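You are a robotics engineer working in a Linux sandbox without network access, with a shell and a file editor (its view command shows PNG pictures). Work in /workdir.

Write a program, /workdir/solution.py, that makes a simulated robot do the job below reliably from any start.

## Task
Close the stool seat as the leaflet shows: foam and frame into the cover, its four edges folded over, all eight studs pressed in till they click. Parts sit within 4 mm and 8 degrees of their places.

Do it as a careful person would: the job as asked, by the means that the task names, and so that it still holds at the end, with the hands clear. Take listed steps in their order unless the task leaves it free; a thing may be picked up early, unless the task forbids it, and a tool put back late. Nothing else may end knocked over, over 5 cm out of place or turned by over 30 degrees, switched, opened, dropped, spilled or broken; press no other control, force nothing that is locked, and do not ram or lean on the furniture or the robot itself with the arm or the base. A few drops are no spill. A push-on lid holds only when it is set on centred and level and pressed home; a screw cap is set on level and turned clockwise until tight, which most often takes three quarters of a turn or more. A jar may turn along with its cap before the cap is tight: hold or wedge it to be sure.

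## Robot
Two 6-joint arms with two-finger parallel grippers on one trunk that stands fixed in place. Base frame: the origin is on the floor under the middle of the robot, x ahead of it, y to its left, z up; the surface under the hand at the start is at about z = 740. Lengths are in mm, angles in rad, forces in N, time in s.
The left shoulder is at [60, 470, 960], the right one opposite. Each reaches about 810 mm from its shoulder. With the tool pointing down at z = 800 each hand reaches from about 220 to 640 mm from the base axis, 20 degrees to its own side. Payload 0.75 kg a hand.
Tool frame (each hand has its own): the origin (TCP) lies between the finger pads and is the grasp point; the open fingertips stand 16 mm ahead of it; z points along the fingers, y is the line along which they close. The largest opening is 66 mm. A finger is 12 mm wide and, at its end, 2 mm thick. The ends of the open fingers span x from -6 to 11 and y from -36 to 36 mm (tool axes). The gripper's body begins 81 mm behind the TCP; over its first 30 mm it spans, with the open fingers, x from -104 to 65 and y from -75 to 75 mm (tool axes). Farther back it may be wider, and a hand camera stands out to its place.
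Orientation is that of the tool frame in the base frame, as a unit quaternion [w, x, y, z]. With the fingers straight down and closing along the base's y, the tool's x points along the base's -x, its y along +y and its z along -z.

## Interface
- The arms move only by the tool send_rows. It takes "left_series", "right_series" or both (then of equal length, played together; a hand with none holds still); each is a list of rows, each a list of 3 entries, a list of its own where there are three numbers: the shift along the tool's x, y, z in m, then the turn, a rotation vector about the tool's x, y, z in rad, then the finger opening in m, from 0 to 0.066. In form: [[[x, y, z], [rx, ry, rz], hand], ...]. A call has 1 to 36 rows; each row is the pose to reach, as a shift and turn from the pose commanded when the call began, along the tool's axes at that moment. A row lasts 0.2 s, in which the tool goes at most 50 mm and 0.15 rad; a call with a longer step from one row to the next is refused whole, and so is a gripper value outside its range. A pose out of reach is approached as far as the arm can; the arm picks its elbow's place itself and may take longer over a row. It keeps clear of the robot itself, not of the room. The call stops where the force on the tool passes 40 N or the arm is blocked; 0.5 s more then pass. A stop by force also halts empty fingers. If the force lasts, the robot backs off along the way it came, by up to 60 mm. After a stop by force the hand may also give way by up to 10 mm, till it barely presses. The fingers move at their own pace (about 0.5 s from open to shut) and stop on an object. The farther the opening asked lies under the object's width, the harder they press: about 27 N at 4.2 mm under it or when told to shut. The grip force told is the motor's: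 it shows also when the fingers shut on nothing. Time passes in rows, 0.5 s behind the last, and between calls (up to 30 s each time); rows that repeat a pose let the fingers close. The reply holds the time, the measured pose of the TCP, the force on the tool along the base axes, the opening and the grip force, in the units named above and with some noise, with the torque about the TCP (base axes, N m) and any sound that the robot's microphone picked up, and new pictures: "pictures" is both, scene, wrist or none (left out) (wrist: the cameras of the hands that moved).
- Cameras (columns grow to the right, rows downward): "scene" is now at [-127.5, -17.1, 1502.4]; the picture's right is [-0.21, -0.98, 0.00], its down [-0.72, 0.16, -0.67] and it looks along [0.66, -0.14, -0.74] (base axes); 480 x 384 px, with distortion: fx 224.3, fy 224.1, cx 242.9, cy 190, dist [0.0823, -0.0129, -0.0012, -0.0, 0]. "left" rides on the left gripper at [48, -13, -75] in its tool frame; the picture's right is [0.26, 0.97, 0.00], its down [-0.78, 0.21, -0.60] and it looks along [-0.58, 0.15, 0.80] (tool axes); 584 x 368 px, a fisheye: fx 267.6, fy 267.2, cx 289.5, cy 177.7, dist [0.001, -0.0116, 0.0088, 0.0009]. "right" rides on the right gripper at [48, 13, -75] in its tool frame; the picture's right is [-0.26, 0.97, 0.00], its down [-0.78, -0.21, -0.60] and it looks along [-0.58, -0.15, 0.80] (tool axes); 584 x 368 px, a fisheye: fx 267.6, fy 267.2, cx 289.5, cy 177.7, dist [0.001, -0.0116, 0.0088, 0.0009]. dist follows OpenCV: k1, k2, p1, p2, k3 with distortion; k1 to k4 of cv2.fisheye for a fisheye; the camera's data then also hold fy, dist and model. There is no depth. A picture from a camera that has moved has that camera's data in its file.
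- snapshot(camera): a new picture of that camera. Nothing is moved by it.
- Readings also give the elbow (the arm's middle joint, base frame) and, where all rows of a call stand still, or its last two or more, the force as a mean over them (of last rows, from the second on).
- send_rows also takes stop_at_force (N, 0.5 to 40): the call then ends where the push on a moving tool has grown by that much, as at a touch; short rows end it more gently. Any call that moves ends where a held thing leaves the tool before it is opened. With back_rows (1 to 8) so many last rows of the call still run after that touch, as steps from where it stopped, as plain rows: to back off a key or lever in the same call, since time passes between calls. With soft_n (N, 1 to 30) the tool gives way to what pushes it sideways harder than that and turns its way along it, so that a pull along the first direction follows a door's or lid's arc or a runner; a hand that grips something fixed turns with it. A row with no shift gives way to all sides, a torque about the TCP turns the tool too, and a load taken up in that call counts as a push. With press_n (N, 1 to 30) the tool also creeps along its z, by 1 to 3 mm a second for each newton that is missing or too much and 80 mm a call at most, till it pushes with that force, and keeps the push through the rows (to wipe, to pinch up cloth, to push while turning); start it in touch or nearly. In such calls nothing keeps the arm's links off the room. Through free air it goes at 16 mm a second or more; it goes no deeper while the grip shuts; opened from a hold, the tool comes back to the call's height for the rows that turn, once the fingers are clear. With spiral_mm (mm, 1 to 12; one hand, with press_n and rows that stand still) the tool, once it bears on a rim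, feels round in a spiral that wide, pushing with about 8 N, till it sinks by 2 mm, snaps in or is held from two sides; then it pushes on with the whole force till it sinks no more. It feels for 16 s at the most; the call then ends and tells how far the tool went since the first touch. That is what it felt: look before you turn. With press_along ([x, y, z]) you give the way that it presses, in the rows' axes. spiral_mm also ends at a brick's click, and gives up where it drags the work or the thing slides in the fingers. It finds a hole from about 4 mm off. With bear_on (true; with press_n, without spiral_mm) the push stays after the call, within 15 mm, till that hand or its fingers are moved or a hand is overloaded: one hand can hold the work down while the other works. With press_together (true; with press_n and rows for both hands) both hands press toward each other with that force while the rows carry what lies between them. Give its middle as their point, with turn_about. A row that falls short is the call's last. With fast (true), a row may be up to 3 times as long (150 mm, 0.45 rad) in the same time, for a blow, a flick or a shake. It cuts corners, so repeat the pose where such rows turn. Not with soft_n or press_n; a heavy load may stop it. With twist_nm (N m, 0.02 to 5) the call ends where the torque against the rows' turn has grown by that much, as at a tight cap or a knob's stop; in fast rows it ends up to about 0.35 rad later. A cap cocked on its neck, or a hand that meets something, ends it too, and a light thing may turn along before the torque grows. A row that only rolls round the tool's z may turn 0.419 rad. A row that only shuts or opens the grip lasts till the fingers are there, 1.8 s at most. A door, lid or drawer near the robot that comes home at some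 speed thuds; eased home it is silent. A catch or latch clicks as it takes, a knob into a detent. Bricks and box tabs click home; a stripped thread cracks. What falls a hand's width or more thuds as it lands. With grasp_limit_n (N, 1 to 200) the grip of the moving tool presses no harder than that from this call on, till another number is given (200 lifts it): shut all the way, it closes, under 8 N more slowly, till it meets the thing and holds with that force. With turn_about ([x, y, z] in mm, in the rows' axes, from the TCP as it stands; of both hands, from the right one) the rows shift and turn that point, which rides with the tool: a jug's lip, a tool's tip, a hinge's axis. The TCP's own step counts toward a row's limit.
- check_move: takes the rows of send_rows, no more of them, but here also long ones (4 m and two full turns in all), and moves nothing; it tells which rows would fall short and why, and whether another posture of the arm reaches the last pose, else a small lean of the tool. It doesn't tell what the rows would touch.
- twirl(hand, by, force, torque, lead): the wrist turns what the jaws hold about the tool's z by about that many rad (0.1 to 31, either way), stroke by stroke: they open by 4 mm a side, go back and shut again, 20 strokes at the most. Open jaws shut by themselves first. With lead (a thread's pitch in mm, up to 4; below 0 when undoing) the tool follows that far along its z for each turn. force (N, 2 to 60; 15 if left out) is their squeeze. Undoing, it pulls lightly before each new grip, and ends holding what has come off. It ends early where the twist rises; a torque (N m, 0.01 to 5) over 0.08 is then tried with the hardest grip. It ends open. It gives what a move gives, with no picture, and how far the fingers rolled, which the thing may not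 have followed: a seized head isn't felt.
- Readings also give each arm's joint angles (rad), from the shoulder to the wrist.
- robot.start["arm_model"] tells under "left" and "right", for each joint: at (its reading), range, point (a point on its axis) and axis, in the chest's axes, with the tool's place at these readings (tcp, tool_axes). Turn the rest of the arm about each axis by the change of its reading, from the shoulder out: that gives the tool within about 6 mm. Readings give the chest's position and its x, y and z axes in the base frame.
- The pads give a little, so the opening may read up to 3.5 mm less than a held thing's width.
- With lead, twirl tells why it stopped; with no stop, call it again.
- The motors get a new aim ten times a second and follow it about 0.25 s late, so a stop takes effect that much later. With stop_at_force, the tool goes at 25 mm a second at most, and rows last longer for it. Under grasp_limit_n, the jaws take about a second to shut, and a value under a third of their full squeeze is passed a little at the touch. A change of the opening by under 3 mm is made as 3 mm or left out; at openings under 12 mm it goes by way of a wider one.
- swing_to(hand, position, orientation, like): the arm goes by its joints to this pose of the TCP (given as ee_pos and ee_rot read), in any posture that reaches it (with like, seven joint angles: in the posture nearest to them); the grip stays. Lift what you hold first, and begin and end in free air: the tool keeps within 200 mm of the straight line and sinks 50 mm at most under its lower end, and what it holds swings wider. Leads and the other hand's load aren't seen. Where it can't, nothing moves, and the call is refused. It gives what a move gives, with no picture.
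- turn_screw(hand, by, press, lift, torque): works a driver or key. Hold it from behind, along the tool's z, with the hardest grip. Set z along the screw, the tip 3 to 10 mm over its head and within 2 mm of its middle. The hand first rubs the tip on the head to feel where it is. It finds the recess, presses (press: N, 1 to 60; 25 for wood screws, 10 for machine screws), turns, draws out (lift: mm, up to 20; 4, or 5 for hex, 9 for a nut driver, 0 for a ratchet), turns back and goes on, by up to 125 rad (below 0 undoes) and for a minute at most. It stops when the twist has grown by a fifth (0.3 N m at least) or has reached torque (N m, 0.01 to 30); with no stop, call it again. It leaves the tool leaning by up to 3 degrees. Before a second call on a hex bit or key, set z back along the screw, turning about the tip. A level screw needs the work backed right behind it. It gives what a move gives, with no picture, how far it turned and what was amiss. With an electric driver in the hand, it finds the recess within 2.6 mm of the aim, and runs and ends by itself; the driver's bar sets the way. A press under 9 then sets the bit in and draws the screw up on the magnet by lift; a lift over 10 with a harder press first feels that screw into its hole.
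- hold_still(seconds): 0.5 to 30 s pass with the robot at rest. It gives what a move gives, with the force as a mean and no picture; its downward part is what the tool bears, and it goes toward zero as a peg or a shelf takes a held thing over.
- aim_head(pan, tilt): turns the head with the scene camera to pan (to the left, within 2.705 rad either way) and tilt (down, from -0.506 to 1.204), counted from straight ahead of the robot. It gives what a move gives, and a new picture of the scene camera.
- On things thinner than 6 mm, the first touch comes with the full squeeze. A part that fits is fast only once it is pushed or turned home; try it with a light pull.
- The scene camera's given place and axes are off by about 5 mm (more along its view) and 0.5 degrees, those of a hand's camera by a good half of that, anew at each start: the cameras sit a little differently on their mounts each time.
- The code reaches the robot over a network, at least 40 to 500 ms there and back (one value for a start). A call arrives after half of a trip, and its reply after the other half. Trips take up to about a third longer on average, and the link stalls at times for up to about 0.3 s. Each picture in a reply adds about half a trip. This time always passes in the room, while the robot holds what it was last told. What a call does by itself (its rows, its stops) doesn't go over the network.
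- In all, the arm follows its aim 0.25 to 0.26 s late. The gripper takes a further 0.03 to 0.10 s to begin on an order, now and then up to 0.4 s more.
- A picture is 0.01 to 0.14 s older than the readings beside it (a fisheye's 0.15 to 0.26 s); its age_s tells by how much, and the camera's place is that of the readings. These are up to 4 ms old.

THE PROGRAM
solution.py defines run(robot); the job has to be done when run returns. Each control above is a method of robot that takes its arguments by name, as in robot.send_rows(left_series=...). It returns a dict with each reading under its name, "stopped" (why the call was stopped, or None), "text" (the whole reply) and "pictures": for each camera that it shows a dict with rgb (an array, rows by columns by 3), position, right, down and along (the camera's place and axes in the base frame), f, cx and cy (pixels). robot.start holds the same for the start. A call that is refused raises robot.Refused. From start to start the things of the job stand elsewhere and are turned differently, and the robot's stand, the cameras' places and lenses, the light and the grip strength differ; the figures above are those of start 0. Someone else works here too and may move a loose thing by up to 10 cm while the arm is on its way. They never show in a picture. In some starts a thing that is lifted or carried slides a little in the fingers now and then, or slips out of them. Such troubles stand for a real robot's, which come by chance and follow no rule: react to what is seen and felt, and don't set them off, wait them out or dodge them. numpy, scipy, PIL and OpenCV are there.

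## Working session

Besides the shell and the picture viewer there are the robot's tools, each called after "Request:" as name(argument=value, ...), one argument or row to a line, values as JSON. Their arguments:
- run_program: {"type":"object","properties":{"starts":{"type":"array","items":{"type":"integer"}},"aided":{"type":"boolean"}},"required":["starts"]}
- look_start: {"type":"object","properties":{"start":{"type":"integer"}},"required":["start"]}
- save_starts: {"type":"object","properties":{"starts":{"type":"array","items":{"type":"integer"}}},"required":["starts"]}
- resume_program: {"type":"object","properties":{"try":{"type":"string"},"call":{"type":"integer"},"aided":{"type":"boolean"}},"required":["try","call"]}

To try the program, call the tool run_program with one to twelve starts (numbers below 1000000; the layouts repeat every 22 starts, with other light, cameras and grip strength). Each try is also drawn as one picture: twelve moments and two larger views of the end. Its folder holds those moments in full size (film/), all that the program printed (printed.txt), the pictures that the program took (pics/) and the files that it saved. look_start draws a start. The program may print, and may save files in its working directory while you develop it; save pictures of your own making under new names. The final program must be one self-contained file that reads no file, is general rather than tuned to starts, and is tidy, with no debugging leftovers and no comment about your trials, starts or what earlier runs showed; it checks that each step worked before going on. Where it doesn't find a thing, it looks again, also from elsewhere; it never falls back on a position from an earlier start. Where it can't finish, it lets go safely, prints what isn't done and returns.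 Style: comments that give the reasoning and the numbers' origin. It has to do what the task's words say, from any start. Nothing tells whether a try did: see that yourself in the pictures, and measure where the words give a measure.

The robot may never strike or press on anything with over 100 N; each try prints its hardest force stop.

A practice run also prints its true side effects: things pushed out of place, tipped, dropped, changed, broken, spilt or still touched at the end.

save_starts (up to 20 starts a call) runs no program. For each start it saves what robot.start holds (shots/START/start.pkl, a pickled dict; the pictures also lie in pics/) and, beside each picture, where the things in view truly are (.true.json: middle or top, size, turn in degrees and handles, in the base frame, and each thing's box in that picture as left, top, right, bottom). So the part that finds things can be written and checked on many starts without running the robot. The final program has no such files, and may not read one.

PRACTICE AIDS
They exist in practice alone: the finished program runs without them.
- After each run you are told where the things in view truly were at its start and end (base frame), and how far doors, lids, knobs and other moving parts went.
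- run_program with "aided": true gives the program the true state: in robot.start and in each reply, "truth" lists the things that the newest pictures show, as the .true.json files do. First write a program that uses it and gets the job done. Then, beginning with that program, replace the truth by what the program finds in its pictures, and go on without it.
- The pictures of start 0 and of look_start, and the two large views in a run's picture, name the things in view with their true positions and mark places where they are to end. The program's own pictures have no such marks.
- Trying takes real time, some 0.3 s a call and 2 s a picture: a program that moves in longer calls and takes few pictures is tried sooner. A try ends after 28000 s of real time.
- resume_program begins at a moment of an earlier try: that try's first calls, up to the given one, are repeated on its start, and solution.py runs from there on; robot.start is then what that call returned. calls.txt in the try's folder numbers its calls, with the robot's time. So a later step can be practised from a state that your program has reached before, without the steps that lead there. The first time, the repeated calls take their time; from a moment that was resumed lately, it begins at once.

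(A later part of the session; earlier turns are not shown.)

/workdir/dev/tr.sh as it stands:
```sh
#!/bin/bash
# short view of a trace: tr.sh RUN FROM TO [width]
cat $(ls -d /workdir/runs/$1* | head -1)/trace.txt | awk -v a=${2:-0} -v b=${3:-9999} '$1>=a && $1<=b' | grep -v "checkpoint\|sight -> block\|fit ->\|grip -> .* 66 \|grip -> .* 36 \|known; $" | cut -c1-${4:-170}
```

Request:
run_program(
  starts=[44,45,46,47,48,49,50,51,52,53],
  aided=true,
)

```text
start 44: the program ran to its end; ended at 343 s after 149 calls; force stops 0; side effects: none; picture: runs/064_start44/film.png
truly, at the start (base frame, mm): sewn seat cover middle [382.0, -153.0, 764.0], turned -88.0 degrees; cored foam cushion middle [388.0, 230.0, 760.0], turned 6.0 degrees; webbed stool frame middle [395.0, -487.0, 750.0], turned -13.0 degrees; seat stud middle [533.0, 244.0, 754.0], turned 105.0 degrees; seat stud middle [635.0, 194.0, 754.0], turned 98.0 degrees; seat stud middle [711.0, 295.0, 754.0], turned 6.0 degrees; seat stud middle [688.0, -388.0, 754.0], turned 44.0 degrees; seat stud middle [622.0, -252.0, 754.0], turned 161.0 degrees; seat stud middle [735.0, -474.0, 754.0], turned -68.0 degrees; seat stud middle [643.0, -310.0, 754.0], turned 178.0 degrees; right cover edge middle [389.0, -313.0, 790.0], turned to 132.0 degrees (shut 0.0, open 140.0); back cover edge middle [527.0, -147.0, 790.0], turned to 132.0 degrees (shut 0.0, open 140.0); front cover edge middle [236.0, -159.0, 790.0], turned to 132.0 degrees (shut 0.0, open 140.0); notched rail middle [468.0, 685.0, 764.0], turned -90.0 degrees; long cleat middle [403.0, 772.0, 746.0], turned -90.0 degrees; left cover edge middle [375.0, 7.0, 790.0], turned to 132.0 degrees (shut 0.0, open 140.0)
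truly, at the end (base frame, mm): sewn seat cover middle [408.0, -92.0, 764.0], turned -90.0 degrees; cored foam cushion middle [381.0, 240.0, 760.0], turned 7.0 degrees; webbed stool frame middle [395.0, -487.0, 750.0], turned -13.0 degrees; seat stud middle [688.0, -388.0, 754.0], turned 44.0 degrees; seat stud middle [622.0, -252.0, 754.0], turned 161.0 degrees; seat stud middle [735.0, -474.0, 754.0], turned -68.0 degrees; seat stud middle [643.0, -310.0, 754.0], turned 178.0 degrees; right cover edge middle [407.0, -253.0, 790.0], turned to 132.1 degrees (shut 0.0, open 140.0); stud block middle [596.0, -460.0, 752.0], turned -90.0 degrees; notched rail middle [468.0, 685.0, 764.0], turned -90.0 degrees; front cover edge middle [262.0, -91.0, 790.0], turned to 132.1 degrees (shut 0.0, open 140.0); long cleat middle [403.0, 772.0, 746.0], turned -90.0 degrees; left cover edge middle [409.0, 68.0, 790.0], turned to 132.1 degrees (shut 0.0, open 140.0); stud block middle [596.0, 200.0, 752.0], turned -90.0 degrees
truly, parts that move: right cover edge turns from 0 (shut) to 140 (open) degrees: 132 at the start, 132 to 132.1 on the way, 132.1 at the end; back cover edge turns from 0 (shut) to 140 (open) degrees: 132 at the start, 132 to 132.1 on the way, 132.1 at the end; front cover edge turns from 0 (shut) to 140 (open) degrees: 132 at the start, 132 to 132.1 on the way, 132.1 at the end; left cover edge turns from 0 (shut) to 140 (open) degrees: 132 at the start, 132 to 132.1 on the way, 132.1 at the end
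{('foam', 1): 13, ('stud', 8): 48, ('stud', 4): 44, ('stud', 6): 47}
dropped foam 105
putting the foam in: the foam has slipped out of the fingers
putting the foam in: no arm can slide the cover
putting the foam in: no arm can slide the cover
putting the foam in: no arm can slide the cover
putting the foam in: no arm can slide the cover
putting the foam in: no arm can slide the cover
NOT DONE putting the foam in
snaps 0 clicked set()
calls 149 pics 48 real 298 s cpu 26

start 45: the program ran to its end; ended at 2076 s after 977 calls; force stops 0; side effects: none; picture: runs/064_start45/film.png
truly, at the start (base frame, mm): sewn seat cover middle [418.0, -10.0, 764.0], turned -86.0 degrees; cored foam cushion middle [391.0, 292.0, 760.0], turned -1.0 degrees; webbed stool frame middle [409.0, -328.0, 750.0], turned -2.0 degrees; seat stud middle [640.0, 139.0, 754.0], turned 66.0 degrees; seat stud middle [565.0, 259.0, 754.0], turned -17.0 degrees; seat stud middle [610.0, 6.0, 754.0], turned 10.0 degrees; seat stud middle [698.0, -533.0, 754.0], turned -106.0 degrees; seat stud middle [713.0, -410.0, 754.0], turned 43.0 degrees; right cover edge middle [428.0, -170.0, 790.0], turned to 132.0 degrees (shut 0.0, open 140.0); stud block middle [596.0, -360.0, 752.0], turned -90.0 degrees; notched rail middle [468.0, 785.0, 764.0], turned -90.0 degrees; long cleat middle [403.0, 872.0, 746.0], turned -90.0 degrees; front cover edge middle [273.0, -19.0, 790.0], turned to 132.0 degrees (shut 0.0, open 140.0); back cover edge middle [564.0, -1.0, 790.0], turned to 132.0 degrees (shut 0.0, open 140.0)
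truly, at the end (base frame, mm): sewn seat cover middle [369.0, 6.0, 764.0], turned -88.0 degrees; cored foam cushion middle [369.0, 5.0, 764.0], turned -88.0 degrees; webbed stool frame middle [369.0, 7.0, 794.0], turned -88.0 degrees; seat stud middle [423.0, 126.0, 806.0], turned 50.0 degrees; seat stud middle [265.0, 74.0, 806.0], turned -11.0 degrees; seat stud middle [307.0, 122.0, 806.0], turned 21.0 degrees; seat stud middle [473.0, -60.0, 806.0], turned -9.0 degrees; seat stud middle [469.0, 80.0, 806.0], turned 64.0 degrees; seat stud middle [269.0, -66.0, 806.0], turned -72.0 degrees; seat stud middle [430.0, -108.0, 806.0], turned -74.0 degrees; seat stud middle [314.0, -112.0, 806.0], turned 72.0 degrees; left cover edge middle [365.0, 134.0, 803.0], turned to -0.0 degrees (shut 0.0, open 140.0); stud block middle [596.0, -360.0, 752.0], turned -90.0 degrees; right cover edge middle [372.0, -122.0, 803.0], turned to -0.0 degrees (shut 0.0, open 140.0); stud block middle [596.0, 300.0, 752.0], turned -90.0 degrees; notched rail middle [468.0, 785.0, 764.0], turned -90.0 degrees
truly, parts that move: right cover edge turns from 0 (shut) to 140 (open) degrees: 132 at the start, -0 to 132.6 on the way, -0 at the end; front cover edge turns from 0 (shut) to 140 (open) degrees: 132 at the start, -0 to 132.2 on the way, -0 at the end; back cover edge turns from 0 (shut) to 140 (open) degrees: 132 at the start, -0 to 132.4 on the way, -0 at the end; left cover edge turns from 0 (shut) to 140 (open) degrees: 132 at the start, -0 to 132.5 on the way, -0 at the end
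{('frame', 1): 38, ('stud', 1): 48, ('stud', 6): 42, ('stud', 2): 16}
dropped frame 122
putting the frame in: the frame has slipped out of the fingers
dropped stud 240
setting a stud: the stud has slipped out of the fingers
dropped stud 257
setting a stud: the stud has slipped out of the fingers
setting a stud: a stud is harder to get at than it seemed
setting a stud: a stud is not where it was
dropped stud 411
setting a stud: the stud has slipped out of the fingers
setting a stud: a stud is not where it was
setting a stud: a stud is not where it was
setting a stud: a stud is not where it was
setting a stud: a stud is not where it was
setting a stud: a stud is not where it was
setting a stud: a stud is not where it was
setting a stud: a stud is not where it was
setting a stud: a stud is not where it was
setting a stud: a stud is not where it was
setting a stud: a stud is not where it was
snaps 8 clicked {0, 1, 2, 3, 4, 5, 6, 7}
calls 977 pics 214 real 1701 s cpu 106

start 46: the program ran to its end; ended at 1596 s after 761 calls; force stops 0; side effects: none; picture: runs/064_start46/film.png
truly, at the start (base frame, mm): sewn seat cover middle [402.0, -25.0, 764.0], turned -97.0 degrees; cored foam cushion middle [342.0, 335.0, 760.0], turned 4.0 degrees; webbed stool frame middle [351.0, -339.0, 750.0], turned -8.0 degrees; seat stud middle [585.0, 95.0, 754.0], turned 151.0 degrees; seat stud middle [533.0, 174.0, 754.0], turned 135.0 degrees; seat stud middle [641.0, 206.0, 754.0], turned 112.0 degrees; seat stud middle [609.0, -174.0, 754.0], turned 101.0 degrees; seat stud middle [739.0, -346.0, 754.0], turned -21.0 degrees; seat stud middle [597.0, -219.0, 754.0], turned 54.0 degrees; seat stud middle [486.0, -509.0, 754.0], turned -170.0 degrees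; left cover edge middle [421.0, 134.0, 790.0], turned to 132.0 degrees (shut 0.0, open 140.0); front cover edge middle [257.0, -8.0, 790.0], turned to 132.0 degrees (shut 0.0, open 140.0); right cover edge middle [382.0, -185.0, 790.0], turned to 132.0 degrees (shut 0.0, open 140.0); back cover edge middle [546.0, -43.0, 790.0], turned to 132.0 degrees (shut 0.0, open 140.0); stud block middle [546.0, -360.0, 752.0], turned -90.0 degrees; stud block middle [546.0, 300.0, 752.0], turned -90.0 degrees
truly, at the end (base frame, mm): sewn seat cover middle [363.0, 1.0, 764.0], turned -89.0 degrees; cored foam cushion middle [364.0, 1.0, 764.0], turned -89.0 degrees; webbed stool frame middle [363.0, 1.0, 794.0], turned -89.0 degrees; seat stud middle [419.0, 119.0, 806.0], turned -143.0 degrees; seat stud middle [260.0, 69.0, 806.0], turned 44.0 degrees; seat stud middle [303.0, 117.0, 806.0], turned -149.0 degrees; seat stud middle [464.0, 73.0, 806.0], turned -49.0 degrees; seat stud middle [467.0, -67.0, 806.0], turned 99.0 degrees; seat stud middle [423.0, -115.0, 806.0], turned -37.0 degrees; seat stud middle [307.0, -117.0, 806.0], turned 99.0 degrees; seat stud middle [263.0, -71.0, 806.0], turned -52.0 degrees; stud block middle [546.0, -360.0, 752.0], turned -90.0 degrees; stud block middle [546.0, 300.0, 752.0], turned -90.0 degrees; left cover edge middle [361.0, 129.0, 803.0], turned to -0.0 degrees (shut 0.0, open 140.0); right cover edge middle [365.0, -127.0, 803.0], turned to -0.0 degrees (shut 0.0, open 140.0); notched rail middle [418.0, 785.0, 764.0], turned -90.0 degrees
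truly, parts that move: left cover edge turns from 0 (shut) to 140 (open) degrees: 132 at the start, -0 to 132.4 on the way, -0 at the end; front cover edge turns from 0 (shut) to 140 (open) degrees: 132 at the start, -0 to 132.2 on the way, -0 at the end; right cover edge turns from 0 (shut) to 140 (open) degrees: 132 at the start, -0 to 132.5 on the way, -0 at the end; back cover edge turns from 0 (shut) to 140 (open) degrees: 132 at the start, -0 to 132.3 on the way, -0 at the end
{('frame', 1): 51, ('stud', 5): 14, ('stud', 9): 59, ('stud', 6): 46}
dropped frame 127
putting the frame in: the frame has slipped out of the fingers
setting a stud: a stud is not in its hole
dropped stud 352
setting a stud: the stud has slipped out of the fingers
dropped stud 383
setting a stud: the stud has slipped out of the fingers
setting a stud: a stud is not where it was
setting a stud: a stud is harder to get at than it seemed
setting a stud: a stud is not where it was
dropped stud 502
setting a stud: the stud has slipped out of the fingers
setting a stud: an eyelet does not show
snaps 8 clicked {0, 1, 2, 3, 4, 5, 6, 7}
calls 761 pics 151 real 1418 s cpu 67

start 47: the program ran to its end; ended at 1533 s after 786 calls; force stops 0; side effects: none; picture: runs/064_start47/film.png
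truly, at the start (base frame, mm): sewn seat cover middle [394.0, -57.0, 764.0], turned -101.0 degrees; cored foam cushion middle [360.0, 262.0, 760.0], turned -4.0 degrees; webbed stool frame middle [344.0, -415.0, 750.0], turned -2.0 degrees; seat stud middle [689.0, 220.0, 754.0], turned -39.0 degrees; seat stud middle [613.0, 215.0, 754.0], turned -160.0 degrees; seat stud middle [614.0, 292.0, 754.0], turned -133.0 degrees; seat stud middle [554.0, 158.0, 754.0], turned -42.0 degrees; seat stud middle [692.0, -342.0, 754.0], turned 0.0 degrees; seat stud middle [621.0, -356.0, 754.0], turned -108.0 degrees; seat stud middle [606.0, -290.0, 754.0], turned -31.0 degrees; right cover edge middle [364.0, -215.0, 790.0], turned to 132.0 degrees (shut 0.0, open 140.0); left cover edge middle [424.0, 101.0, 790.0], turned to 132.0 degrees (shut 0.0, open 140.0); front cover edge middle [251.0, -30.0, 790.0], turned to 132.0 degrees (shut 0.0, open 140.0); back cover edge middle [537.0, -84.0, 790.0], turned to 132.0 degrees (shut 0.0, open 140.0); stud block middle [546.0, -360.0, 752.0], turned -90.0 degrees; leaflet middle [729.0, -29.0, 873.0], turned -94.0 degrees
truly, at the end (base frame, mm): sewn seat cover middle [373.0, 1.0, 764.0], turned -91.0 degrees; cored foam cushion middle [372.0, -1.0, 764.0], turned -92.0 degrees; webbed stool frame middle [373.0, 1.0, 794.0], turned 89.0 degrees; seat stud middle [318.0, 120.0, 806.0], turned -8.0 degrees; seat stud middle [273.0, 74.0, 806.0], turned -111.0 degrees; seat stud middle [434.0, 117.0, 806.0], turned -68.0 degrees; seat stud middle [477.0, 69.0, 806.0], turned -34.0 degrees; seat stud middle [312.0, -114.0, 806.0], turned -159.0 degrees; seat stud middle [269.0, -66.0, 806.0], turned 103.0 degrees; seat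 stud middle [428.0, -117.0, 806.0], turned 7.0 degrees; seat stud middle [473.0, -71.0, 806.0], turned 93.0 degrees; stud block middle [546.0, -360.0, 752.0], turned -90.0 degrees; stud block middle [546.0, 300.0, 752.0], turned -90.0 degrees; left cover edge middle [376.0, 129.0, 803.0], turned to -0.0 degrees (shut 0.0, open 140.0); right cover edge middle [369.0, -127.0, 803.0], turned to -0.0 degrees (shut 0.0, open 140.0); notched rail middle [418.0, 785.0, 764.0], turned -90.0 degrees
truly, parts that move: right cover edge turns from 0 (shut) to 140 (open) degrees: 132 at the start, -0 to 140 on the way, -0 at the end; left cover edge turns from 0 (shut) to 140 (open) degrees: 132 at the start, -0 to 132.9 on the way, -0 at the end; front cover edge turns from 0 (shut) to 140 (open) degrees: 132 at the start, -0 to 132.7 on the way, -0 at the end; back cover edge turns from 0 (shut) to 140 (open) degrees: 132 at the start, -0 to 140 on the way, -0 at the end
{('frame', 1): 29, ('stud', 2): 17, ('stud', 3): 12, ('stud', 8): 59}
dropped frame 125
putting the frame in: the frame has slipped out of the fingers
dropped stud 311
setting a stud: the stud has slipped out of the fingers
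dropped stud 326
setting a stud: the stud has slipped out of the fingers
dropped stud 497
setting a stud: the stud has slipped out of the fingers
snaps 8 clicked {0, 1, 2, 3, 4, 5, 6, 7}
calls 786 pics 147 real 1383 s cpu 65

start 48: the program ran to its end; ended at 1799 s after 857 calls; force stops 0; side effects: none; picture: runs/064_start48/film.png
truly, at the start (base frame, mm): sewn seat cover middle [393.0, -56.0, 764.0], turned -82.0 degrees; cored foam cushion middle [357.0, 266.0, 760.0], turned -6.0 degrees; webbed stool frame middle [344.0, -467.0, 750.0], turned 174.0 degrees; seat stud middle [710.0, 252.0, 754.0], turned 4.0 degrees; seat stud middle [672.0, 202.0, 754.0], turned -21.0 degrees; seat stud middle [659.0, 417.0, 754.0], turned 165.0 degrees; seat stud middle [745.0, 297.0, 754.0], turned -15.0 degrees; seat stud middle [472.0, -290.0, 754.0], turned -70.0 degrees; seat stud middle [616.0, -396.0, 754.0], turned 83.0 degrees; seat stud middle [580.0, -234.0, 754.0], turned 90.0 degrees; notched rail middle [418.0, 785.0, 764.0], turned -90.0 degrees; right cover edge middle [414.0, -215.0, 790.0], turned to 132.0 degrees (shut 0.0, open 140.0); front cover edge middle [248.0, -76.0, 790.0], turned to 132.0 degrees (shut 0.0, open 140.0); long cleat middle [353.0, 872.0, 746.0], turned -90.0 degrees; back cover edge middle [537.0, -37.0, 790.0], turned to 132.0 degrees (shut 0.0, open 140.0); left cover edge middle [371.0, 103.0, 790.0], turned to 132.0 degrees (shut 0.0, open 140.0)
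truly, at the end (base frame, mm): sewn seat cover middle [377.0, -2.0, 764.0], turned -91.0 degrees; cored foam cushion middle [377.0, -3.0, 764.0], turned -91.0 degrees; webbed stool frame middle [376.0, -2.0, 794.0], turned -91.0 degrees; seat stud middle [275.0, 70.0, 806.0], turned -110.0 degrees; seat stud middle [479.0, 67.0, 806.0], turned -15.0 degrees; seat stud middle [320.0, 116.0, 806.0], turned 110.0 degrees; seat stud middle [436.0, 115.0, 806.0], turned -82.0 degrees; seat stud middle [478.0, -73.0, 806.0], turned -177.0 degrees; seat stud middle [317.0, -118.0, 806.0], turned 30.0 degrees; seat stud middle [433.0, -119.0, 806.0], turned 21.0 degrees; seat stud middle [274.0, -70.0, 806.0], turned 80.0 degrees; stud block middle [546.0, -360.0, 752.0], turned -90.0 degrees; stud block middle [546.0, 300.0, 752.0], turned -90.0 degrees; right cover edge middle [375.0, -130.0, 803.0], turned to -0.0 degrees (shut 0.0, open 140.0); left cover edge middle [378.0, 126.0, 803.0], turned to -0.0 degrees (shut 0.0, open 140.0); notched rail middle [418.0, 785.0, 764.0], turned -90.0 degrees
truly, parts that move: right cover edge turns from 0 (shut) to 140 (open) degrees: 132 at the start, -0 to 140 on the way, -0 at the end; front cover edge turns from 0 (shut) to 140 (open) degrees: 132 at the start, -0 to 132.4 on the way, -0 at the end; back cover edge turns from 0 (shut) to 140 (open) degrees: 132 at the start, -0 to 139.8 on the way, -0 at the end; left cover edge turns from 0 (shut) to 140 (open) degrees: 132 at the start, -0 to 132.6 on the way, -0 at the end
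{('foam', 1): 47, ('stud', 6): 60, ('stud', 1): 30, ('stud', 5): 52}
dropped foam 92
putting the foam in: the foam has slipped out of the fingers
putting the frame in: the frame is not where it was
putting the frame in: the frame has slipped out of the fingers
putting the frame in: the frame is not to be seen
putting the frame in: the frame is not to be seen
putting the frame in: the frame has not gone right into the cover
folding an edge: the cover is not where it was
dropped stud 343
setting a stud: the stud has slipped out of the fingers
dropped stud 467
setting a stud: the stud has slipped out of the fingers
dropped stud 494
setting a stud: the stud has slipped out of the fingers
setting a stud: an eyelet does not show
setting a stud: an eyelet does not show
setting a stud: a stud is not where it was
snaps 8 clicked {0, 1, 2, 3, 4, 5, 6, 7}
calls 857 pics 191 real 1575 s cpu 113

start 49: the program ran to its end; ended at 1742 s after 862 calls; force stops 0; side effects: none; picture: runs/064_start49/film.png
truly, at the start (base frame, mm): sewn seat cover middle [395.0, -44.0, 764.0], turned -87.0 degrees; cored foam cushion middle [358.0, 252.0, 760.0], turned 1.0 degrees; webbed stool frame middle [350.0, -344.0, 750.0], turned -5.0 degrees; seat stud middle [546.0, 142.0, 754.0], turned -169.0 degrees; seat stud middle [419.0, 413.0, 754.0], turned -101.0 degrees; seat stud middle [616.0, 126.0, 754.0], turned 36.0 degrees; seat stud middle [505.0, 193.0, 754.0], turned 175.0 degrees; seat stud middle [562.0, -558.0, 754.0], turned 129.0 degrees; seat stud middle [612.0, -363.0, 754.0], turned 164.0 degrees; seat stud middle [603.0, -203.0, 754.0], turned -97.0 degrees; seat stud middle [691.0, -310.0, 754.0], turned -27.0 degrees; left cover edge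 middle [387.0, 117.0, 790.0], turned to 132.0 degrees (shut 0.0, open 140.0); front cover edge middle [249.0, -50.0, 790.0], turned to 132.0 degrees (shut 0.0, open 140.0); right cover edge middle [402.0, -204.0, 790.0], turned to 132.0 degrees (shut 0.0, open 140.0); back cover edge middle [540.0, -37.0, 790.0], turned to 132.0 degrees (shut 0.0, open 140.0); stud block middle [546.0, -360.0, 752.0], turned -90.0 degrees
truly, at the end (base frame, mm): sewn seat cover middle [373.0, 17.0, 764.0], turned -89.0 degrees; cored foam cushion middle [374.0, 17.0, 764.0], turned -89.0 degrees; webbed stool frame middle [374.0, 17.0, 794.0], turned -89.0 degrees; seat stud middle [314.0, 133.0, 806.0], turned -176.0 degrees; seat stud middle [430.0, 135.0, 806.0], turned -165.0 degrees; seat stud middle [271.0, 86.0, 806.0], turned 72.0 degrees; seat stud middle [475.0, 89.0, 806.0], turned 108.0 degrees; seat stud middle [317.0, -101.0, 806.0], turned 165.0 degrees; seat stud middle [477.0, -51.0, 806.0], turned 147.0 degrees; seat stud middle [273.0, -54.0, 806.0], turned -155.0 degrees; seat stud middle [433.0, -99.0, 806.0], turned -121.0 degrees; stud block middle [546.0, -360.0, 752.0], turned -90.0 degrees; left cover edge middle [371.0, 145.0, 803.0], turned to -0.0 degrees (shut 0.0, open 140.0); right cover edge middle [375.0, -111.0, 803.0], turned to -0.0 degrees (shut 0.0, open 140.0); stud block middle [564.0, 286.0, 752.0], turned -85.0 degrees; notched rail middle [418.0, 785.0, 764.0], turned -90.0 degrees
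truly, parts that move: left cover edge turns from 0 (shut) to 140 (open) degrees: 132 at the start, -0 to 132.6 on the way, -0 at the end; front cover edge turns from 0 (shut) to 140 (open) degrees: 132 at the start, -0 to 132.3 on the way, -0 at the end; right cover edge turns from 0 (shut) to 140 (open) degrees: 132 at the start, -0 to 132.7 on the way, -0 at the end; back cover edge turns from 0 (shut) to 140 (open) degrees: 132 at the start, -0 to 132.5 on the way, -0 at the end
{('frame', 1): 19, ('stud', 6): 41, ('stud', 1): 49, ('stud', 5): 28}
dropped frame 132
putting the frame in: the frame has slipped out of the fingers
dropped stud 300
setting a stud: the stud has slipped out of the fingers
setting a stud: a stud is not in its hole
dropped stud 427
setting a stud: the stud has slipped out of the fingers
setting a stud: a stud is not where it was
dropped stud 453
setting a stud: the stud has slipped out of the fingers
pressing a stud: a stud is not in its hole
setting a stud: a stud is not where it was
snaps 8 clicked {0, 1, 2, 3, 4, 5, 6, 7}
calls 862 pics 167 real 1595 s cpu 77

start 50: the program ran to its end; ended at 2063 s after 986 calls; force stops 1, the hardest at 40 N; side effects: none; picture: runs/064_start50/film.png
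truly, at the start (base frame, mm): sewn seat cover middle [378.0, -67.0, 764.0], turned -91.0 degrees; cored foam cushion middle [352.0, 225.0, 760.0], turned 5.0 degrees; webbed stool frame middle [326.0, -389.0, 750.0], turned -3.0 degrees; seat stud middle [555.0, 129.0, 754.0], turned 94.0 degrees; seat stud middle [728.0, 268.0, 754.0], turned 87.0 degrees; seat stud middle [605.0, 276.0, 754.0], turned -161.0 degrees; seat stud middle [604.0, -395.0, 754.0], turned -162.0 degrees; seat stud middle [580.0, -302.0, 754.0], turned 74.0 degrees; seat stud middle [625.0, -399.0, 754.0], turned 81.0 degrees; notched rail middle [418.0, 735.0, 764.0], turned -90.0 degrees; right cover edge middle [375.0, -227.0, 790.0], turned to 132.0 degrees (shut 0.0, open 140.0); long cleat middle [353.0, 822.0, 746.0], turned -90.0 degrees; stud block middle [545.0, -429.0, 752.0], turned -78.0 degrees; front cover edge middle [232.0, -64.0, 790.0], turned to 132.0 degrees (shut 0.0, open 140.0); back cover edge middle [523.0, -69.0, 790.0], turned to 132.0 degrees (shut 0.0, open 140.0)
truly, at the end (base frame, mm): sewn seat cover middle [375.0, 5.0, 764.0], turned -90.0 degrees; cored foam cushion middle [374.0, 4.0, 764.0], turned 89.0 degrees; webbed stool frame middle [375.0, 5.0, 794.0], turned -90.0 degrees; seat stud middle [434.0, 121.0, 806.0], turned 139.0 degrees; seat stud middle [478.0, 74.0, 806.0], turned -78.0 degrees; seat stud middle [318.0, 122.0, 806.0], turned -28.0 degrees; seat stud middle [477.0, -66.0, 806.0], turned 113.0 degrees; seat stud middle [316.0, -112.0, 806.0], turned 99.0 degrees; seat stud middle [274.0, 76.0, 806.0], turned -135.0 degrees; seat stud middle [273.0, -64.0, 806.0], turned 125.0 degrees; seat stud middle [432.0, -113.0, 806.0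], turned -146.0 degrees; stud block middle [545.0, -429.0, 752.0], turned -78.0 degrees; left cover edge middle [376.0, 133.0, 803.0], turned to -0.0 degrees (shut 0.0, open 140.0); right cover edge middle [374.0, -123.0, 803.0], turned to -0.0 degrees (shut 0.0, open 140.0); stud block middle [546.0, 254.0, 752.0], turned -90.0 degrees; notched rail middle [418.0, 735.0, 764.0], turned -90.0 degrees
truly, parts that move: right cover edge turns from 0 (shut) to 140 (open) degrees: 132 at the start, -0 to 132.8 on the way, -0 at the end; front cover edge turns from 0 (shut) to 140 (open) degrees: 132 at the start, -0 to 132.4 on the way, -0 at the end; back cover edge turns from 0 (shut) to 140 (open) degrees: 132 at the start, -0 to 132.6 on the way, -0 at the end; left cover edge turns from 0 (shut) to 140 (open) degrees: 132 at the start, -0 to 140 on the way, -0 at the end
{('foam', 1): 38, ('stud', 2): 40, ('stud', 9): 20, ('stud', 5): 9}
dropped foam 91
putting the foam in: the foam has slipped out of the fingers
putting the foam in: the foam is not where it was
setting a stud: a stud is not where it was
dropped stud 334
setting a stud: the stud has slipped out of the fingers
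setting a stud: a stud is not where it was
setting a stud: a stud is harder to get at than it seemed
dropped stud 437
setting a stud: the stud has slipped out of the fingers
setting a stud: an eyelet does not show
setting a stud: an eyelet does not show
dropped stud 597
setting a stud: the stud has slipped out of the fingers
pressing a stud: the left arm was stopped: stopped in row 2 (left hand): the force on the tool passed its limit at 40 N (the readings are from after the stop); the commanded pose is now the measured one
snaps 8 clicked {0, 1, 2, 3, 4, 5, 6, 7}
calls 986 pics 191 real 1799 s cpu 88

start 51: the program ran to its end; ended at 2000 s after 883 calls; force stops 1, the hardest at 40 N; side effects: none; picture: runs/064_start51/film.png
truly, at the start (base frame, mm): sewn seat cover middle [376.0, 13.0, 764.0], turned -95.0 degrees; cored foam cushion middle [339.0, 360.0, 760.0], turned 172.0 degrees; webbed stool frame middle [332.0, -383.0, 750.0], turned 2.0 degrees; seat stud middle [598.0, 219.0, 754.0], turned -80.0 degrees; seat stud middle [614.0, 283.0, 754.0], turned -157.0 degrees; seat stud middle [643.0, -380.0, 754.0], turned -162.0 degrees; seat stud middle [594.0, -175.0, 754.0], turned 155.0 degrees; seat stud middle [424.0, -225.0, 754.0], turned -23.0 degrees; seat stud middle [617.0, -333.0, 754.0], turned 146.0 degrees; left cover edge middle [388.0, 173.0, 790.0], turned to 132.0 degrees (shut 0.0, open 140.0); front cover edge middle [230.0, 25.0, 790.0], turned to 132.0 degrees (shut 0.0, open 140.0); right cover edge middle [363.0, -146.0, 790.0], turned to 132.0 degrees (shut 0.0, open 140.0); back cover edge middle [521.0, 2.0, 790.0], turned to 132.0 degrees (shut 0.0, open 140.0); stud block middle [546.0, 300.0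, 752.0], turned -90.0 degrees; stud block middle [556.0, -370.0, 752.0], turned -87.0 degrees
truly, at the end (base frame, mm): sewn seat cover middle [374.0, -5.0, 764.0], turned -90.0 degrees; cored foam cushion middle [375.0, -4.0, 764.0], turned 89.0 degrees; webbed stool frame middle [374.0, -5.0, 794.0], turned -90.0 degrees; seat stud middle [272.0, -74.0, 806.0], turned 97.0 degrees; seat stud middle [273.0, 66.0, 806.0], turned -103.0 degrees; seat stud middle [477.0, 64.0, 806.0], turned -143.0 degrees; seat stud middle [317.0, 112.0, 806.0], turned 163.0 degrees; seat stud middle [476.0, -76.0, 806.0], turned -74.0 degrees; seat stud middle [433.0, 111.0, 806.0], turned 114.0 degrees; seat stud middle [315.0, -122.0, 806.0], turned -123.0 degrees; seat stud middle [431.0, -123.0, 806.0], turned 37.0 degrees; stud block middle [556.0, -370.0, 752.0], turned -87.0 degrees; stud block middle [546.0, 300.0, 752.0], turned -90.0 degrees; right cover edge middle [373.0, -133.0, 803.0], turned to -0.0 degrees (shut 0.0, open 140.0); left cover edge middle [375.0, 123.0, 803.0], turned to -0.0 degrees (shut 0.0, open 140.0); notched rail middle [418.0, 785.0, 764.0], turned -90.0 degrees
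truly, parts that move: left cover edge turns from 0 (shut) to 140 (open) degrees: 132 at the start, -0 to 133.6 on the way, -0 at the end; front cover edge turns from 0 (shut) to 140 (open) degrees: 132 at the start, -0 to 132.3 on the way, -0 at the end; right cover edge turns from 0 (shut) to 140 (open) degrees: 132 at the start, -0 to 133.8 on the way, -0 at the end; back cover edge turns from 0 (shut) to 140 (open) degrees: 132 at the start, -0 to 133.6 on the way, -0 at the end
{('foam', 1): 43, ('stud', 9): 16, ('stud', 5): 23, ('stud', 4): 61}
dropped foam 93
putting the foam in: the foam has slipped out of the fingers
putting the foam in: the cover is not where it was
dropped stud 418
setting a stud: the left arm was stopped: the held thing left the tool
dropped stud 458
setting a stud: the stud has slipped out of the fingers
setting a stud: a stud is not where it was
dropped stud 589
setting a stud: the stud has slipped out of the fingers
pressing a stud: the right arm was stopped: stopped in row 2 (right hand): the force on the tool passed its limit at 40 N (the readings are from after the stop); the commanded pose is now the measured one
snaps 8 clicked {0, 1, 2, 3, 4, 5, 6, 7}
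calls 883 pics 167 real 1759 s cpu 70

start 52: the program ran to its end; ended at 1584 s after 786 calls; force stops 0; side effects: none; picture: runs/064_start52/film.png
truly, at the start (base frame, mm): sewn seat cover middle [461.0, -52.0, 764.0], turned -89.0 degrees; cored foam cushion middle [387.0, 305.0, 760.0], turned 7.0 degrees; webbed stool frame middle [377.0, -413.0, 750.0], turned -2.0 degrees; seat stud middle [599.0, 424.0, 754.0], turned -34.0 degrees; seat stud middle [721.0, 304.0, 754.0], turned -158.0 degrees; seat stud middle [589.0, 180.0, 754.0], turned -106.0 degrees; seat stud middle [533.0, -395.0, 750.0], turned 88.0 degrees; seat stud middle [750.0, -403.0, 754.0], turned 82.0 degrees; seat stud middle [643.0, -177.0, 754.0], turned -118.0 degrees; seat stud middle [639.0, -414.0, 754.0], turned -101.0 degrees; notched rail middle [468.0, 785.0, 764.0], turned -90.0 degrees; right cover edge middle [464.0, -212.0, 790.0], turned to 132.0 degrees (shut 0.0, open 140.0); long cleat middle [403.0, 872.0, 746.0], turned -90.0 degrees; front cover edge middle [315.0, -55.0, 790.0], turned to 132.0 degrees (shut 0.0, open 140.0); stud block middle [577.0, -386.0, 752.0], turned -97.0 degrees
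truly, at the end (base frame, mm): sewn seat cover middle [379.0, -13.0, 764.0], turned -90.0 degrees; cored foam cushion middle [380.0, -13.0, 764.0], turned -91.0 degrees; webbed stool frame middle [379.0, -13.0, 794.0], turned 90.0 degrees; seat stud middle [481.0, 56.0, 806.0], turned 100.0 degrees; seat stud middle [277.0, 57.0, 806.0], turned 7.0 degrees; seat stud middle [437.0, 104.0, 806.0], turned -152.0 degrees; seat stud middle [321.0, 104.0, 806.0], turned -129.0 degrees; seat stud middle [480.0, -84.0, 806.0], turned 67.0 degrees; seat stud middle [436.0, -130.0, 806.0], turned 72.0 degrees; seat stud middle [276.0, -83.0, 806.0], turned -134.0 degrees; seat stud middle [320.0, -130.0, 806.0], turned -47.0 degrees; stud block middle [577.0, -386.0, 752.0], turned -97.0 degrees; right cover edge middle [378.0, -141.0, 803.0], turned to -0.0 degrees (shut 0.0, open 140.0); left cover edge middle [380.0, 115.0, 803.0], turned to -0.0 degrees (shut 0.0, open 140.0); stud block middle [596.0, 300.0, 752.0], turned -90.0 degrees; notched rail middle [468.0, 785.0, 764.0], turned -90.0 degrees
truly, parts that move: right cover edge turns from 0 (shut) to 140 (open) degrees: 132 at the start, -0 to 132.4 on the way, -0 at the end; front cover edge turns from 0 (shut) to 140 (open) degrees: 132 at the start, -0 to 132.2 on the way, -0 at the end; left cover edge turns from 0 (shut) to 140 (open) degrees: 132 at the start, -0 to 132.5 on the way, -0 at the end; back cover edge turns from 0 (shut) to 140 (open) degrees: 132 at the start, -0 to 132.3 on the way, -0 at the end
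{('frame', 1): 38, ('stud', 5): 12, ('stud', 2): 32, ('stud', 6): 27}
dropped frame 132
putting the frame in: the frame has slipped out of the fingers
dropped stud 258
setting a stud: the stud has slipped out of the fingers
setting a stud: a stud is not where it was
dropped stud 345
setting a stud: the stud has slipped out of the fingers
dropped stud 363
setting a stud: the stud has slipped out of the fingers
setting a stud: the cover is not where it was
snaps 8 clicked {0, 1, 2, 3, 4, 5, 6, 7}
calls 786 pics 153 real 1430 s cpu 69

start 53: the program ran to its end; ended at 2209 s after 998 calls; force stops 0; side effects: none; picture: runs/064_start53/film.png
truly, at the start (base frame, mm): sewn seat cover middle [395.0, -94.0, 764.0], turned -93.0 degrees; cored foam cushion middle [376.0, 300.0, 760.0], turned 1.0 degrees; webbed stool frame middle [410.0, -427.0, 750.0], turned 1.0 degrees; seat stud middle [601.0, 9.0, 754.0], turned -119.0 degrees; seat stud middle [572.0, 327.0, 762.0], turned 86.0 degrees; seat stud middle [725.0, 311.0, 754.0], turned -6.0 degrees; seat stud middle [654.0, 384.0, 754.0], turned 97.0 degrees; seat stud middle [637.0, -47.0, 754.0], turned -14.0 degrees; seat stud middle [658.0, -346.0, 754.0], turned -41.0 degrees; seat stud middle [584.0, -280.0, 754.0], turned 27.0 degrees; right cover edge middle [388.0, -254.0, 790.0], turned to 132.0 degrees (shut 0.0, open 140.0); front cover edge middle [250.0, -87.0, 790.0], turned to 132.0 degrees (shut 0.0, open 140.0); left cover edge middle [402.0, 66.0, 790.0], turned to 132.0 degrees (shut 0.0, open 140.0); back cover edge middle [540.0, -100.0, 790.0], turned to 132.0 degrees (shut 0.0, open 140.0); stud block middle [596.0, -410.0, 752.0], turned -90.0 degrees
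truly, at the end (base frame, mm): sewn seat cover middle [370.0, 0.0, 764.0], turned -89.0 degrees; cored foam cushion middle [371.0, -2.0, 764.0], turned -89.0 degrees; webbed stool frame middle [370.0, 1.0, 794.0], turned 91.0 degrees; seat stud middle [425.0, 120.0, 806.0], turned -173.0 degrees; seat stud middle [470.0, 74.0, 806.0], turned -9.0 degrees; seat stud middle [266.0, 69.0, 806.0], turned -122.0 degrees; seat stud middle [309.0, 117.0, 806.0], turned 127.0 degrees; seat stud middle [473.0, -66.0, 806.0], turned 47.0 degrees; seat stud middle [270.0, -71.0, 806.0], turned -6.0 degrees; seat stud middle [315.0, -117.0, 806.0], turned 39.0 degrees; seat stud middle [431.0, -114.0, 806.0], turned -64.0 degrees; stud block middle [596.0, -410.0, 752.0], turned -90.0 degrees; right cover edge middle [373.0, -128.0, 803.0], turned to -0.0 degrees (shut 0.0, open 140.0); left cover edge middle [366.0, 128.0, 803.0], turned to -0.0 degrees (shut 0.0, open 140.0); notched rail middle [468.0, 735.0, 764.0], turned -90.0 degrees; stud block middle [590.0, 256.0, 752.0], turned -89.0 degrees
truly, parts that move: right cover edge turns from 0 (shut) to 140 (open) degrees: 132 at the start, -0 to 140 on the way, -0 at the end; front cover edge turns from 0 (shut) to 140 (open) degrees: 132 at the start, -0 to 132.4 on the way, -0 at the end; left cover edge turns from 0 (shut) to 140 (open) degrees: 132 at the start, -0 to 132.8 on the way, -0 at the end; back cover edge turns from 0 (shut) to 140 (open) degrees: 132 at the start, -0 to 132.6 on the way, -0 at the end
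{('frame', 1): 20, ('stud', 2): 27, ('stud', 3): 25, ('stud', 6): 41}
putting the frame in: the frame is not where it was
dropped frame 136
putting the frame in: the frame has slipped out of the fingers
setting a stud: a stud is not where it was
dropped stud 305
setting a stud: the stud has slipped out of the fingers
dropped stud 323
setting a stud: the stud has slipped out of the fingers
setting a stud: a stud is harder to get at than it seemed
dropped stud 419
setting a stud: the stud has slipped out of the fingers
setting a stud: a stud is not where it was
setting a stud: a stud is not where it was
setting a stud: the fingers missed a stud's head
setting a stud: a stud is harder to get at than it seemed
setting a stud: a stud is not where it was
setting a stud: an eyelet does not show
setting a stud: an eyelet does not show
setting a stud: a stud is not where it was
setting a stud: a stud is not where it was
setting a stud: a stud is not where it was
snaps 8 clicked {0, 1, 2, 3, 4, 5, 6, 7}
calls 998 pics 207 real 1865 s cpu 97
```

```bash
cd /workdir; dev/tr.sh 064_start44 60 125 190; for s in 50 51; do n=$(grep "force on the tool" runs/064_start$s/trace.txt | head -1 | awk '{print $1}'); dev/tr.sh 064_start$s $((n-36)) $((n+6)) 150; done
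```

```text
  60     note_studs -> 6 known; (744 -466 759 t1 p8) (648 -299 759 t1 p5)
  62     note_studs -> 7 known; (646 -303 760 t1 p5) (624 -244 760 t1 p0)
  65     note_studs -> 7 known; (637 51 757 t3 p10) (632 193 750 t175 p0)
  65 put_in foam
  66   locate -> foam(387.3 232.8 739.7 y6.6 t0.0)T(388 230 760 y6 t0) cover(380.8 -149.3 740.2 y92.7 t0.0)T(382 -153 764 y-88 t0)
  66   draw_cover [406.   0. 740.]
  69     sight -> cover NoneT(382 -153 764 y-88 t0)
  70     sight -> cover n178/205 s0.87 (380.6 -149.2 740.2 y92.7 t0.0)T(382 -153 764 y-88 t0)
  81     locate -> cover(378.4 -89.0 740.3 y89.9 t0.0)T(380 -92 764 y-90 t0)
  83     sight -> cover NoneT(380 -92 764 y-90 t0)
  84     sight -> cover n205/231 s0.89 (378.2 -88.9 740.2 y89.9 t0.0)T(380 -92 764 y-90 t0)
  91     locate -> cover(406.6 -88.8 740.3 y89.9 t0.0)T(408 -92 764 y-90 t0)
  91   take_part foam
  92     grip -> left 48 48.0 at [325.46 441.49 996.45] F[ 0.8 -0.7 -0.3]
  94     sight -> foam n121/234 s0.99 (385.7 231.5 740.5 y6.4 t0.3)T(388 230 760 y6 t0)
 100     sight -> foam n93/234 s1.00 (385.9 231.2 740.7 y6.5 t0.4)T(388 230 760 y6 t0)
 103     grip -> left 0 26.0 at [384.93 238.11 760.52] F[ 4.4 -2.4  6.4]
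 105     !! DROPPED foam [385.14 243.12 762.94] width 0.00 put_in/take_part
 105   TROUBLE in take_part the foam has slipped out of the fingers
 105 recover
 109   locate -> cover(406.6 -88.8 740.3 y89.9 t0.0)T(408 -92 764 y-90 t0) frame(397.6 -483.5 740.0 y167.6 t0.0)T(395 -487 750 y-13 t0)
 109 put_in foam
 109   seek foam
 112   sight -> cover n132/274 s0.99 (407.9 -85.6 738.0 y89.9 t0.3)T(408 -92 764 y-90 t0)
 112   take_part foam
 113     grip -> left 48 47.8 at [ 429.7   332.83 1038.47] F[-6.6  1.7 -3.2]
 115     sight -> foam n120/234 s0.99 (382.7 239.2 740.4 y7.1 t0.4)T(385 238 760 y7 t0)
 118     sight -> foam n90/234 s0.98 (383.0 239.0 740.7 y7.1 t0.4)T(385 238 760 y7 t0)
 123     grip -> left 0 26.2 at [381.1  246.08 761.06] F[-3.   1.6  6.2]
 125   draw_cover [406.   0. 740.]
 125   TROUBLE in draw_cover no arm can slide the cover
 125 recover
 887   grip -> left 0 0.0 at [324.74 442.09 995.01] F[ 0.7  0.5 -2.1]
 889   see_seated -> (466.7 69.6 820.0 y89.6 t1.1)T(476 71 814 t1)
 893   push -> left at [467.57  68.39 830.46] F[-0.4  0.1 13.2]
 894     !! heard snap stopped None press_stud/push
 894   push -> left at [467.34  68.35 828.54] F[-6.5  3.1 14.2]
 898 draw_cover [367.   0. 740.]
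 898 press_stud 3
 899   clamp left (-44.4 -99.0 67.4 y-180.0 t150.0) 3
 902     see_seated -> (466.6 -67.6 813.5 y89.6 t0.7)T(476 -68 807 t0)
 907     grip -> left 0 52.8 at [463.82 -51.6  792.89] F[-11.   12.4   2.7]
 914   grip -> right 0 0.0 at [ 322.99 -440.42  994.29] F[ 0.6  0.3 -2.8]
 916   see_seated -> (466.6 -66.4 816.7 y89.6 t1.5)T(477 -69 808 t0)
 921   !! heard None stopped stopped in row 2 (left hand): the force on the tool passed its limit at 40 N (the readings are from after the stop); the 
 921 TROUBLE in press_stud the left arm was stopped: stopped in row 2 (left hand): the force on the tool passed its limit at 40 N (the readings are fr
 921 recover
 731   see_seated -> (265.6 -71.3 821.2 y89.7 t1.1)T(268 -73 815 t1)
 739   push -> right at [266.94 -68.47 832.3 ] F[ 0.6  0.8 14.3]
 740     !! heard snap stopped None press_stud/push
 740   push -> right at [265.93 -68.86 830.02] F[-0.8  2.1 16.4]
 744 draw_cover [367.   0. 740.]
 744 press_stud 2
 745   clamp right (44.4 -99.0 67.4 y0.0 t150.0) 2
 748     see_seated -> (469.6 65.6 814.0 y89.7 t0.3)T(473 65 807 t0)
 753     grip -> right 0 52.8 at [466.48  49.86 794.34] F[-6.2 -7.1  6.5]
 762   grip -> left 0 0.0 at [324.26 442.33 995.41] F[ 0.1  0.3 -1.8]
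 764   see_seated -> (469.8 65.7 817.8 y89.7 t0.4)T(473 65 810 t1)
 767   !! heard None stopped stopped in row 2 (right hand): the force on the tool passed its limit at 40 N (the readings are from after the stop); the
 767 TROUBLE in press_stud the right arm was stopped: stopped in row 2 (right hand): the force on the tool passed its limit at 40 N (the readings are 
 767 recover
```

```bash
cd /workdir; dev/tr.sh 064_start45 405 720 150 | grep -v "see_held\|see_eyelet\|lower ->\|locate ->\|recover\|set_stud$\|take_stud$" | head -90
```

```text
 411     !! DROPPED stud [315.44 108.85 829.74] width 0.00 set_stud/lower
 411   TROUBLE in lower the stud has slipped out of the fingers
 416     study stud(617.6 1.9 761.6 y105.5 t1.4) sure=True pin=11
 419         note_studs -> 2 known; (618 -2 759 t2 p11)
 419       see_stud -> stud(618.1 -2.1 758.5 y105.5 t1.8) sure=True pin=11T(610 6 754 t0)
 419     make_room stud(618.1 -2.1 758.5 y105.5 t1.8) sure=True pin=11
 419       draw_cover [339.   0. 740.]
 423         sight -> cover n190/360 s0.80 (375.1 -4.7 740.2 y88.9 t0.1)T(371 -1 764 y-90 t0)
 433       note_studs -> 2 known; (617 -4 761 t1 p11)
 433     see_stud -> stud(616.6 -3.6 760.8 y105.5 t1.1) sure=True pin=11T(610 6 754 t0)
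 437       note_studs -> 2 known; (616 -3 762 t1 p13)
 437     see_stud -> stud(615.6 -2.6 761.6 y105.5 t1.3) sure=True pin=13T(610 6 754 t0)
 443     grip -> left 0 18.3 at [618.17  -5.5  760.18] F[-10.    6.7   4.5]
 445   plan_setting -> [2, 0.06073636655573034]
 481   see_seated -> (445.6 65.0 814.0 y88.8 t0.9)T(439 69 807 t0)
 481     study stud(575.0 254.0 755.0 y0.0 t0.0) sure=False pin=0
 484         note_studs -> 1 known; ?(577 254 755 t0 p0)
 484       TROUBLE in see_stud a stud is not where it was
 489     study stud(577.0 254.0 755.0 y0.0 t0.0) sure=False pin=0
 491         note_studs -> 1 known; (573 253 761 t3 p6)
 491       see_stud -> stud(573.2 252.9 760.7 y153.0 t2.8) sure=True pin=6T(565 259 754 t0)
 493         note_studs -> 1 known; (573 252 763 t6 p6)
 493       see_stud -> stud(573.3 252.1 763.3 y152.9 t5.8) sure=True pin=6T(565 259 754 t0)
 496         note_studs -> 1 known; (571 251 760 t0 p6)
 496       see_stud -> stud(570.8 250.7 760.4 y152.8 t0.3) sure=True pin=6T(565 259 754 t0)
 499       note_studs -> 1 known; ?(577 254 755 t0 p0)
 499     TROUBLE in see_stud a stud is not where it was
 504     sweep 1 14
 508       note_studs -> 1 known; ?(223 146 755 t0 p0)
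 513       note_studs -> 2 known; (574 253 760 t3 p1)
 513     study stud(223.0 146.0 755.0 y0.0 t0.0) sure=False pin=0
 515       TROUBLE in see_stud a stud is not where it was
 520     study stud(573.6 253.1 760.0 y170.3 t2.6) sure=True pin=1
 522         note_studs -> 1 known; (574 254 760 t3 p4)
 522       see_stud -> stud(574.0 253.7 760.1 y170.3 t3.4) sure=True pin=4T(565 259 754 t0)
 524         note_studs -> 1 known; (571 250 761 t3 p8)
 524       see_stud -> stud(570.7 249.6 760.5 y70.3 t3.3) sure=True pin=8T(565 259 754 t0)
 527       note_studs -> 1 known; ?(563 254 779 t0 p0)
 527     TROUBLE in see_stud a stud is not where it was
 532     study stud(563.0 254.0 779.0 y0.0 t0.0) sure=False pin=0
 535         note_studs -> 1 known; ?(565 236 779 t0 p0)
 535       TROUBLE in see_stud a stud is not where it was
 540     study stud(565.0 236.0 779.0 y0.0 t0.0) sure=False pin=0
 542         note_studs -> 1 known; (574 254 760 t5 p4)
 542       TROUBLE in see_stud a stud is not where it was
 547     study stud(574.4 254.0 760.0 y-172.7 t4.7) sure=True pin=4
 549         note_studs -> 1 known; (572 252 761 t4 p5)
 549       see_stud -> stud(572.4 252.2 761.2 y129.7 t3.6) sure=True pin=5T(565 259 754 t0)
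 551         note_studs -> 1 known; (573 255 761 t3 p8)
 551       see_stud -> stud(572.8 254.8 761.5 y129.6 t2.5) sure=True pin=8T(565 259 754 t0)
 554       note_studs -> 1 known; ?(577 254 755 t0 p0)
 554     TROUBLE in see_stud a stud is not where it was
 559     sweep 1 14
 565       note_studs -> 1 known; ?(565 248 779 t0 p0)
 568       note_studs -> 2 known; (300 -119 817 t89 p8)
 571       note_studs -> 2 known; (301 -120 816 t89 p11)
 571     see_stud -> stud(301.3 -120.2 816.0 y-6.6 t89.2) sure=True pin=11T(292 -117 818 t90)
 573       note_studs -> 2 known; (301 -120 816 t90 p11)
 573     see_stud -> stud(301.0 -120.2 815.8 y-161.9 t90.2) sure=True pin=11T(292 -117 818 t90)
 577     grip -> right 0 18.3 at [ 297.83 -119.7   813.54] F[ 0.4 -0.8  6. ]
 579   plan_setting -> [7, 1.6715946925366332]
 600   see_seated -> (396.2 -122.5 814.7 y88.5 t1.3)T(394 -118 807 t0)
 600     sweep 1 14
 614       note_studs -> 1 known; (574 260 770 t5 p0)
 614     study stud(573.5 259.7 770.0 y87.4 t4.5) sure=True pin=0
 616         note_studs -> 1 known; (573 255 760 t2 p5)
 616       see_stud -> stud(572.9 254.8 760.1 y-135.0 t1.7) sure=True pin=5T(565 259 754 t0)
 618         note_studs -> 1 known; (572 247 760 t2 p9)
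 618       see_stud -> stud(571.5 246.9 759.6 y-135.0 t1.8) sure=True pin=9T(565 259 754 t0)
 622       note_studs -> 1 known; (576 255 761 t1 p9)
 622     see_stud -> stud(575.6 255.5 761.0 y-135.0 t1.3) sure=True pin=9T(565 259 754 t0)
 624     TROUBLE in see_stud a stud is not where it was
 631     sweep 1 14
 639       note_studs -> 1 known; ?(565 250 779 t0 p0)
 649       note_studs -> 2 known; (714 -417 759 t1 p0)
 652       note_studs -> 2 known; (714 -420 760 t2 p5)
 652     see_stud -> stud(714.2 -420.0 760.1 y150.5 t2.2) sure=True pin=5T(713 -410 754 t0)
 654       note_studs -> 2 known; (715 -420 760 t0 p6)
 654     see_stud -> stud(715.2 -420.1 760.5 y150.5 t0.2) sure=True pin=6T(713 -410 754 t0)
 658     grip -> right 0 18.3 at [ 717.3  -420.15  758.44] F[-19.3  -3.2   4.1]
 660   plan_setting -> [5, 0.1303132997400095]
 682   see_seated -> (281.6 -117.9 812.9 y88.8 t1.2)T(277 -116 807 t0)
 682     sweep 1 14
 688       note_studs -> 1 known; (571 255 767 t178 p4)
 688     study stud(571.1 254.6 766.5 y-43.7 t178.1) sure=True pin=4
 690         note_studs -> 1 known; (571 250 760 t1 p5)
 690       see_stud -> stud(571.1 250.3 760.2 y76.0 t1.0) sure=True pin=5T(565 259 754 t0)
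 693         note_studs -> 1 known; (574 257 761 t1 p7)
 693       see_stud -> stud(574.0 257.3 760.6 y76.0 t1.0) sure=True pin=7T(565 259 754 t0)
 695         note_studs -> 1 known; (573 253 761 t5 p7)
```

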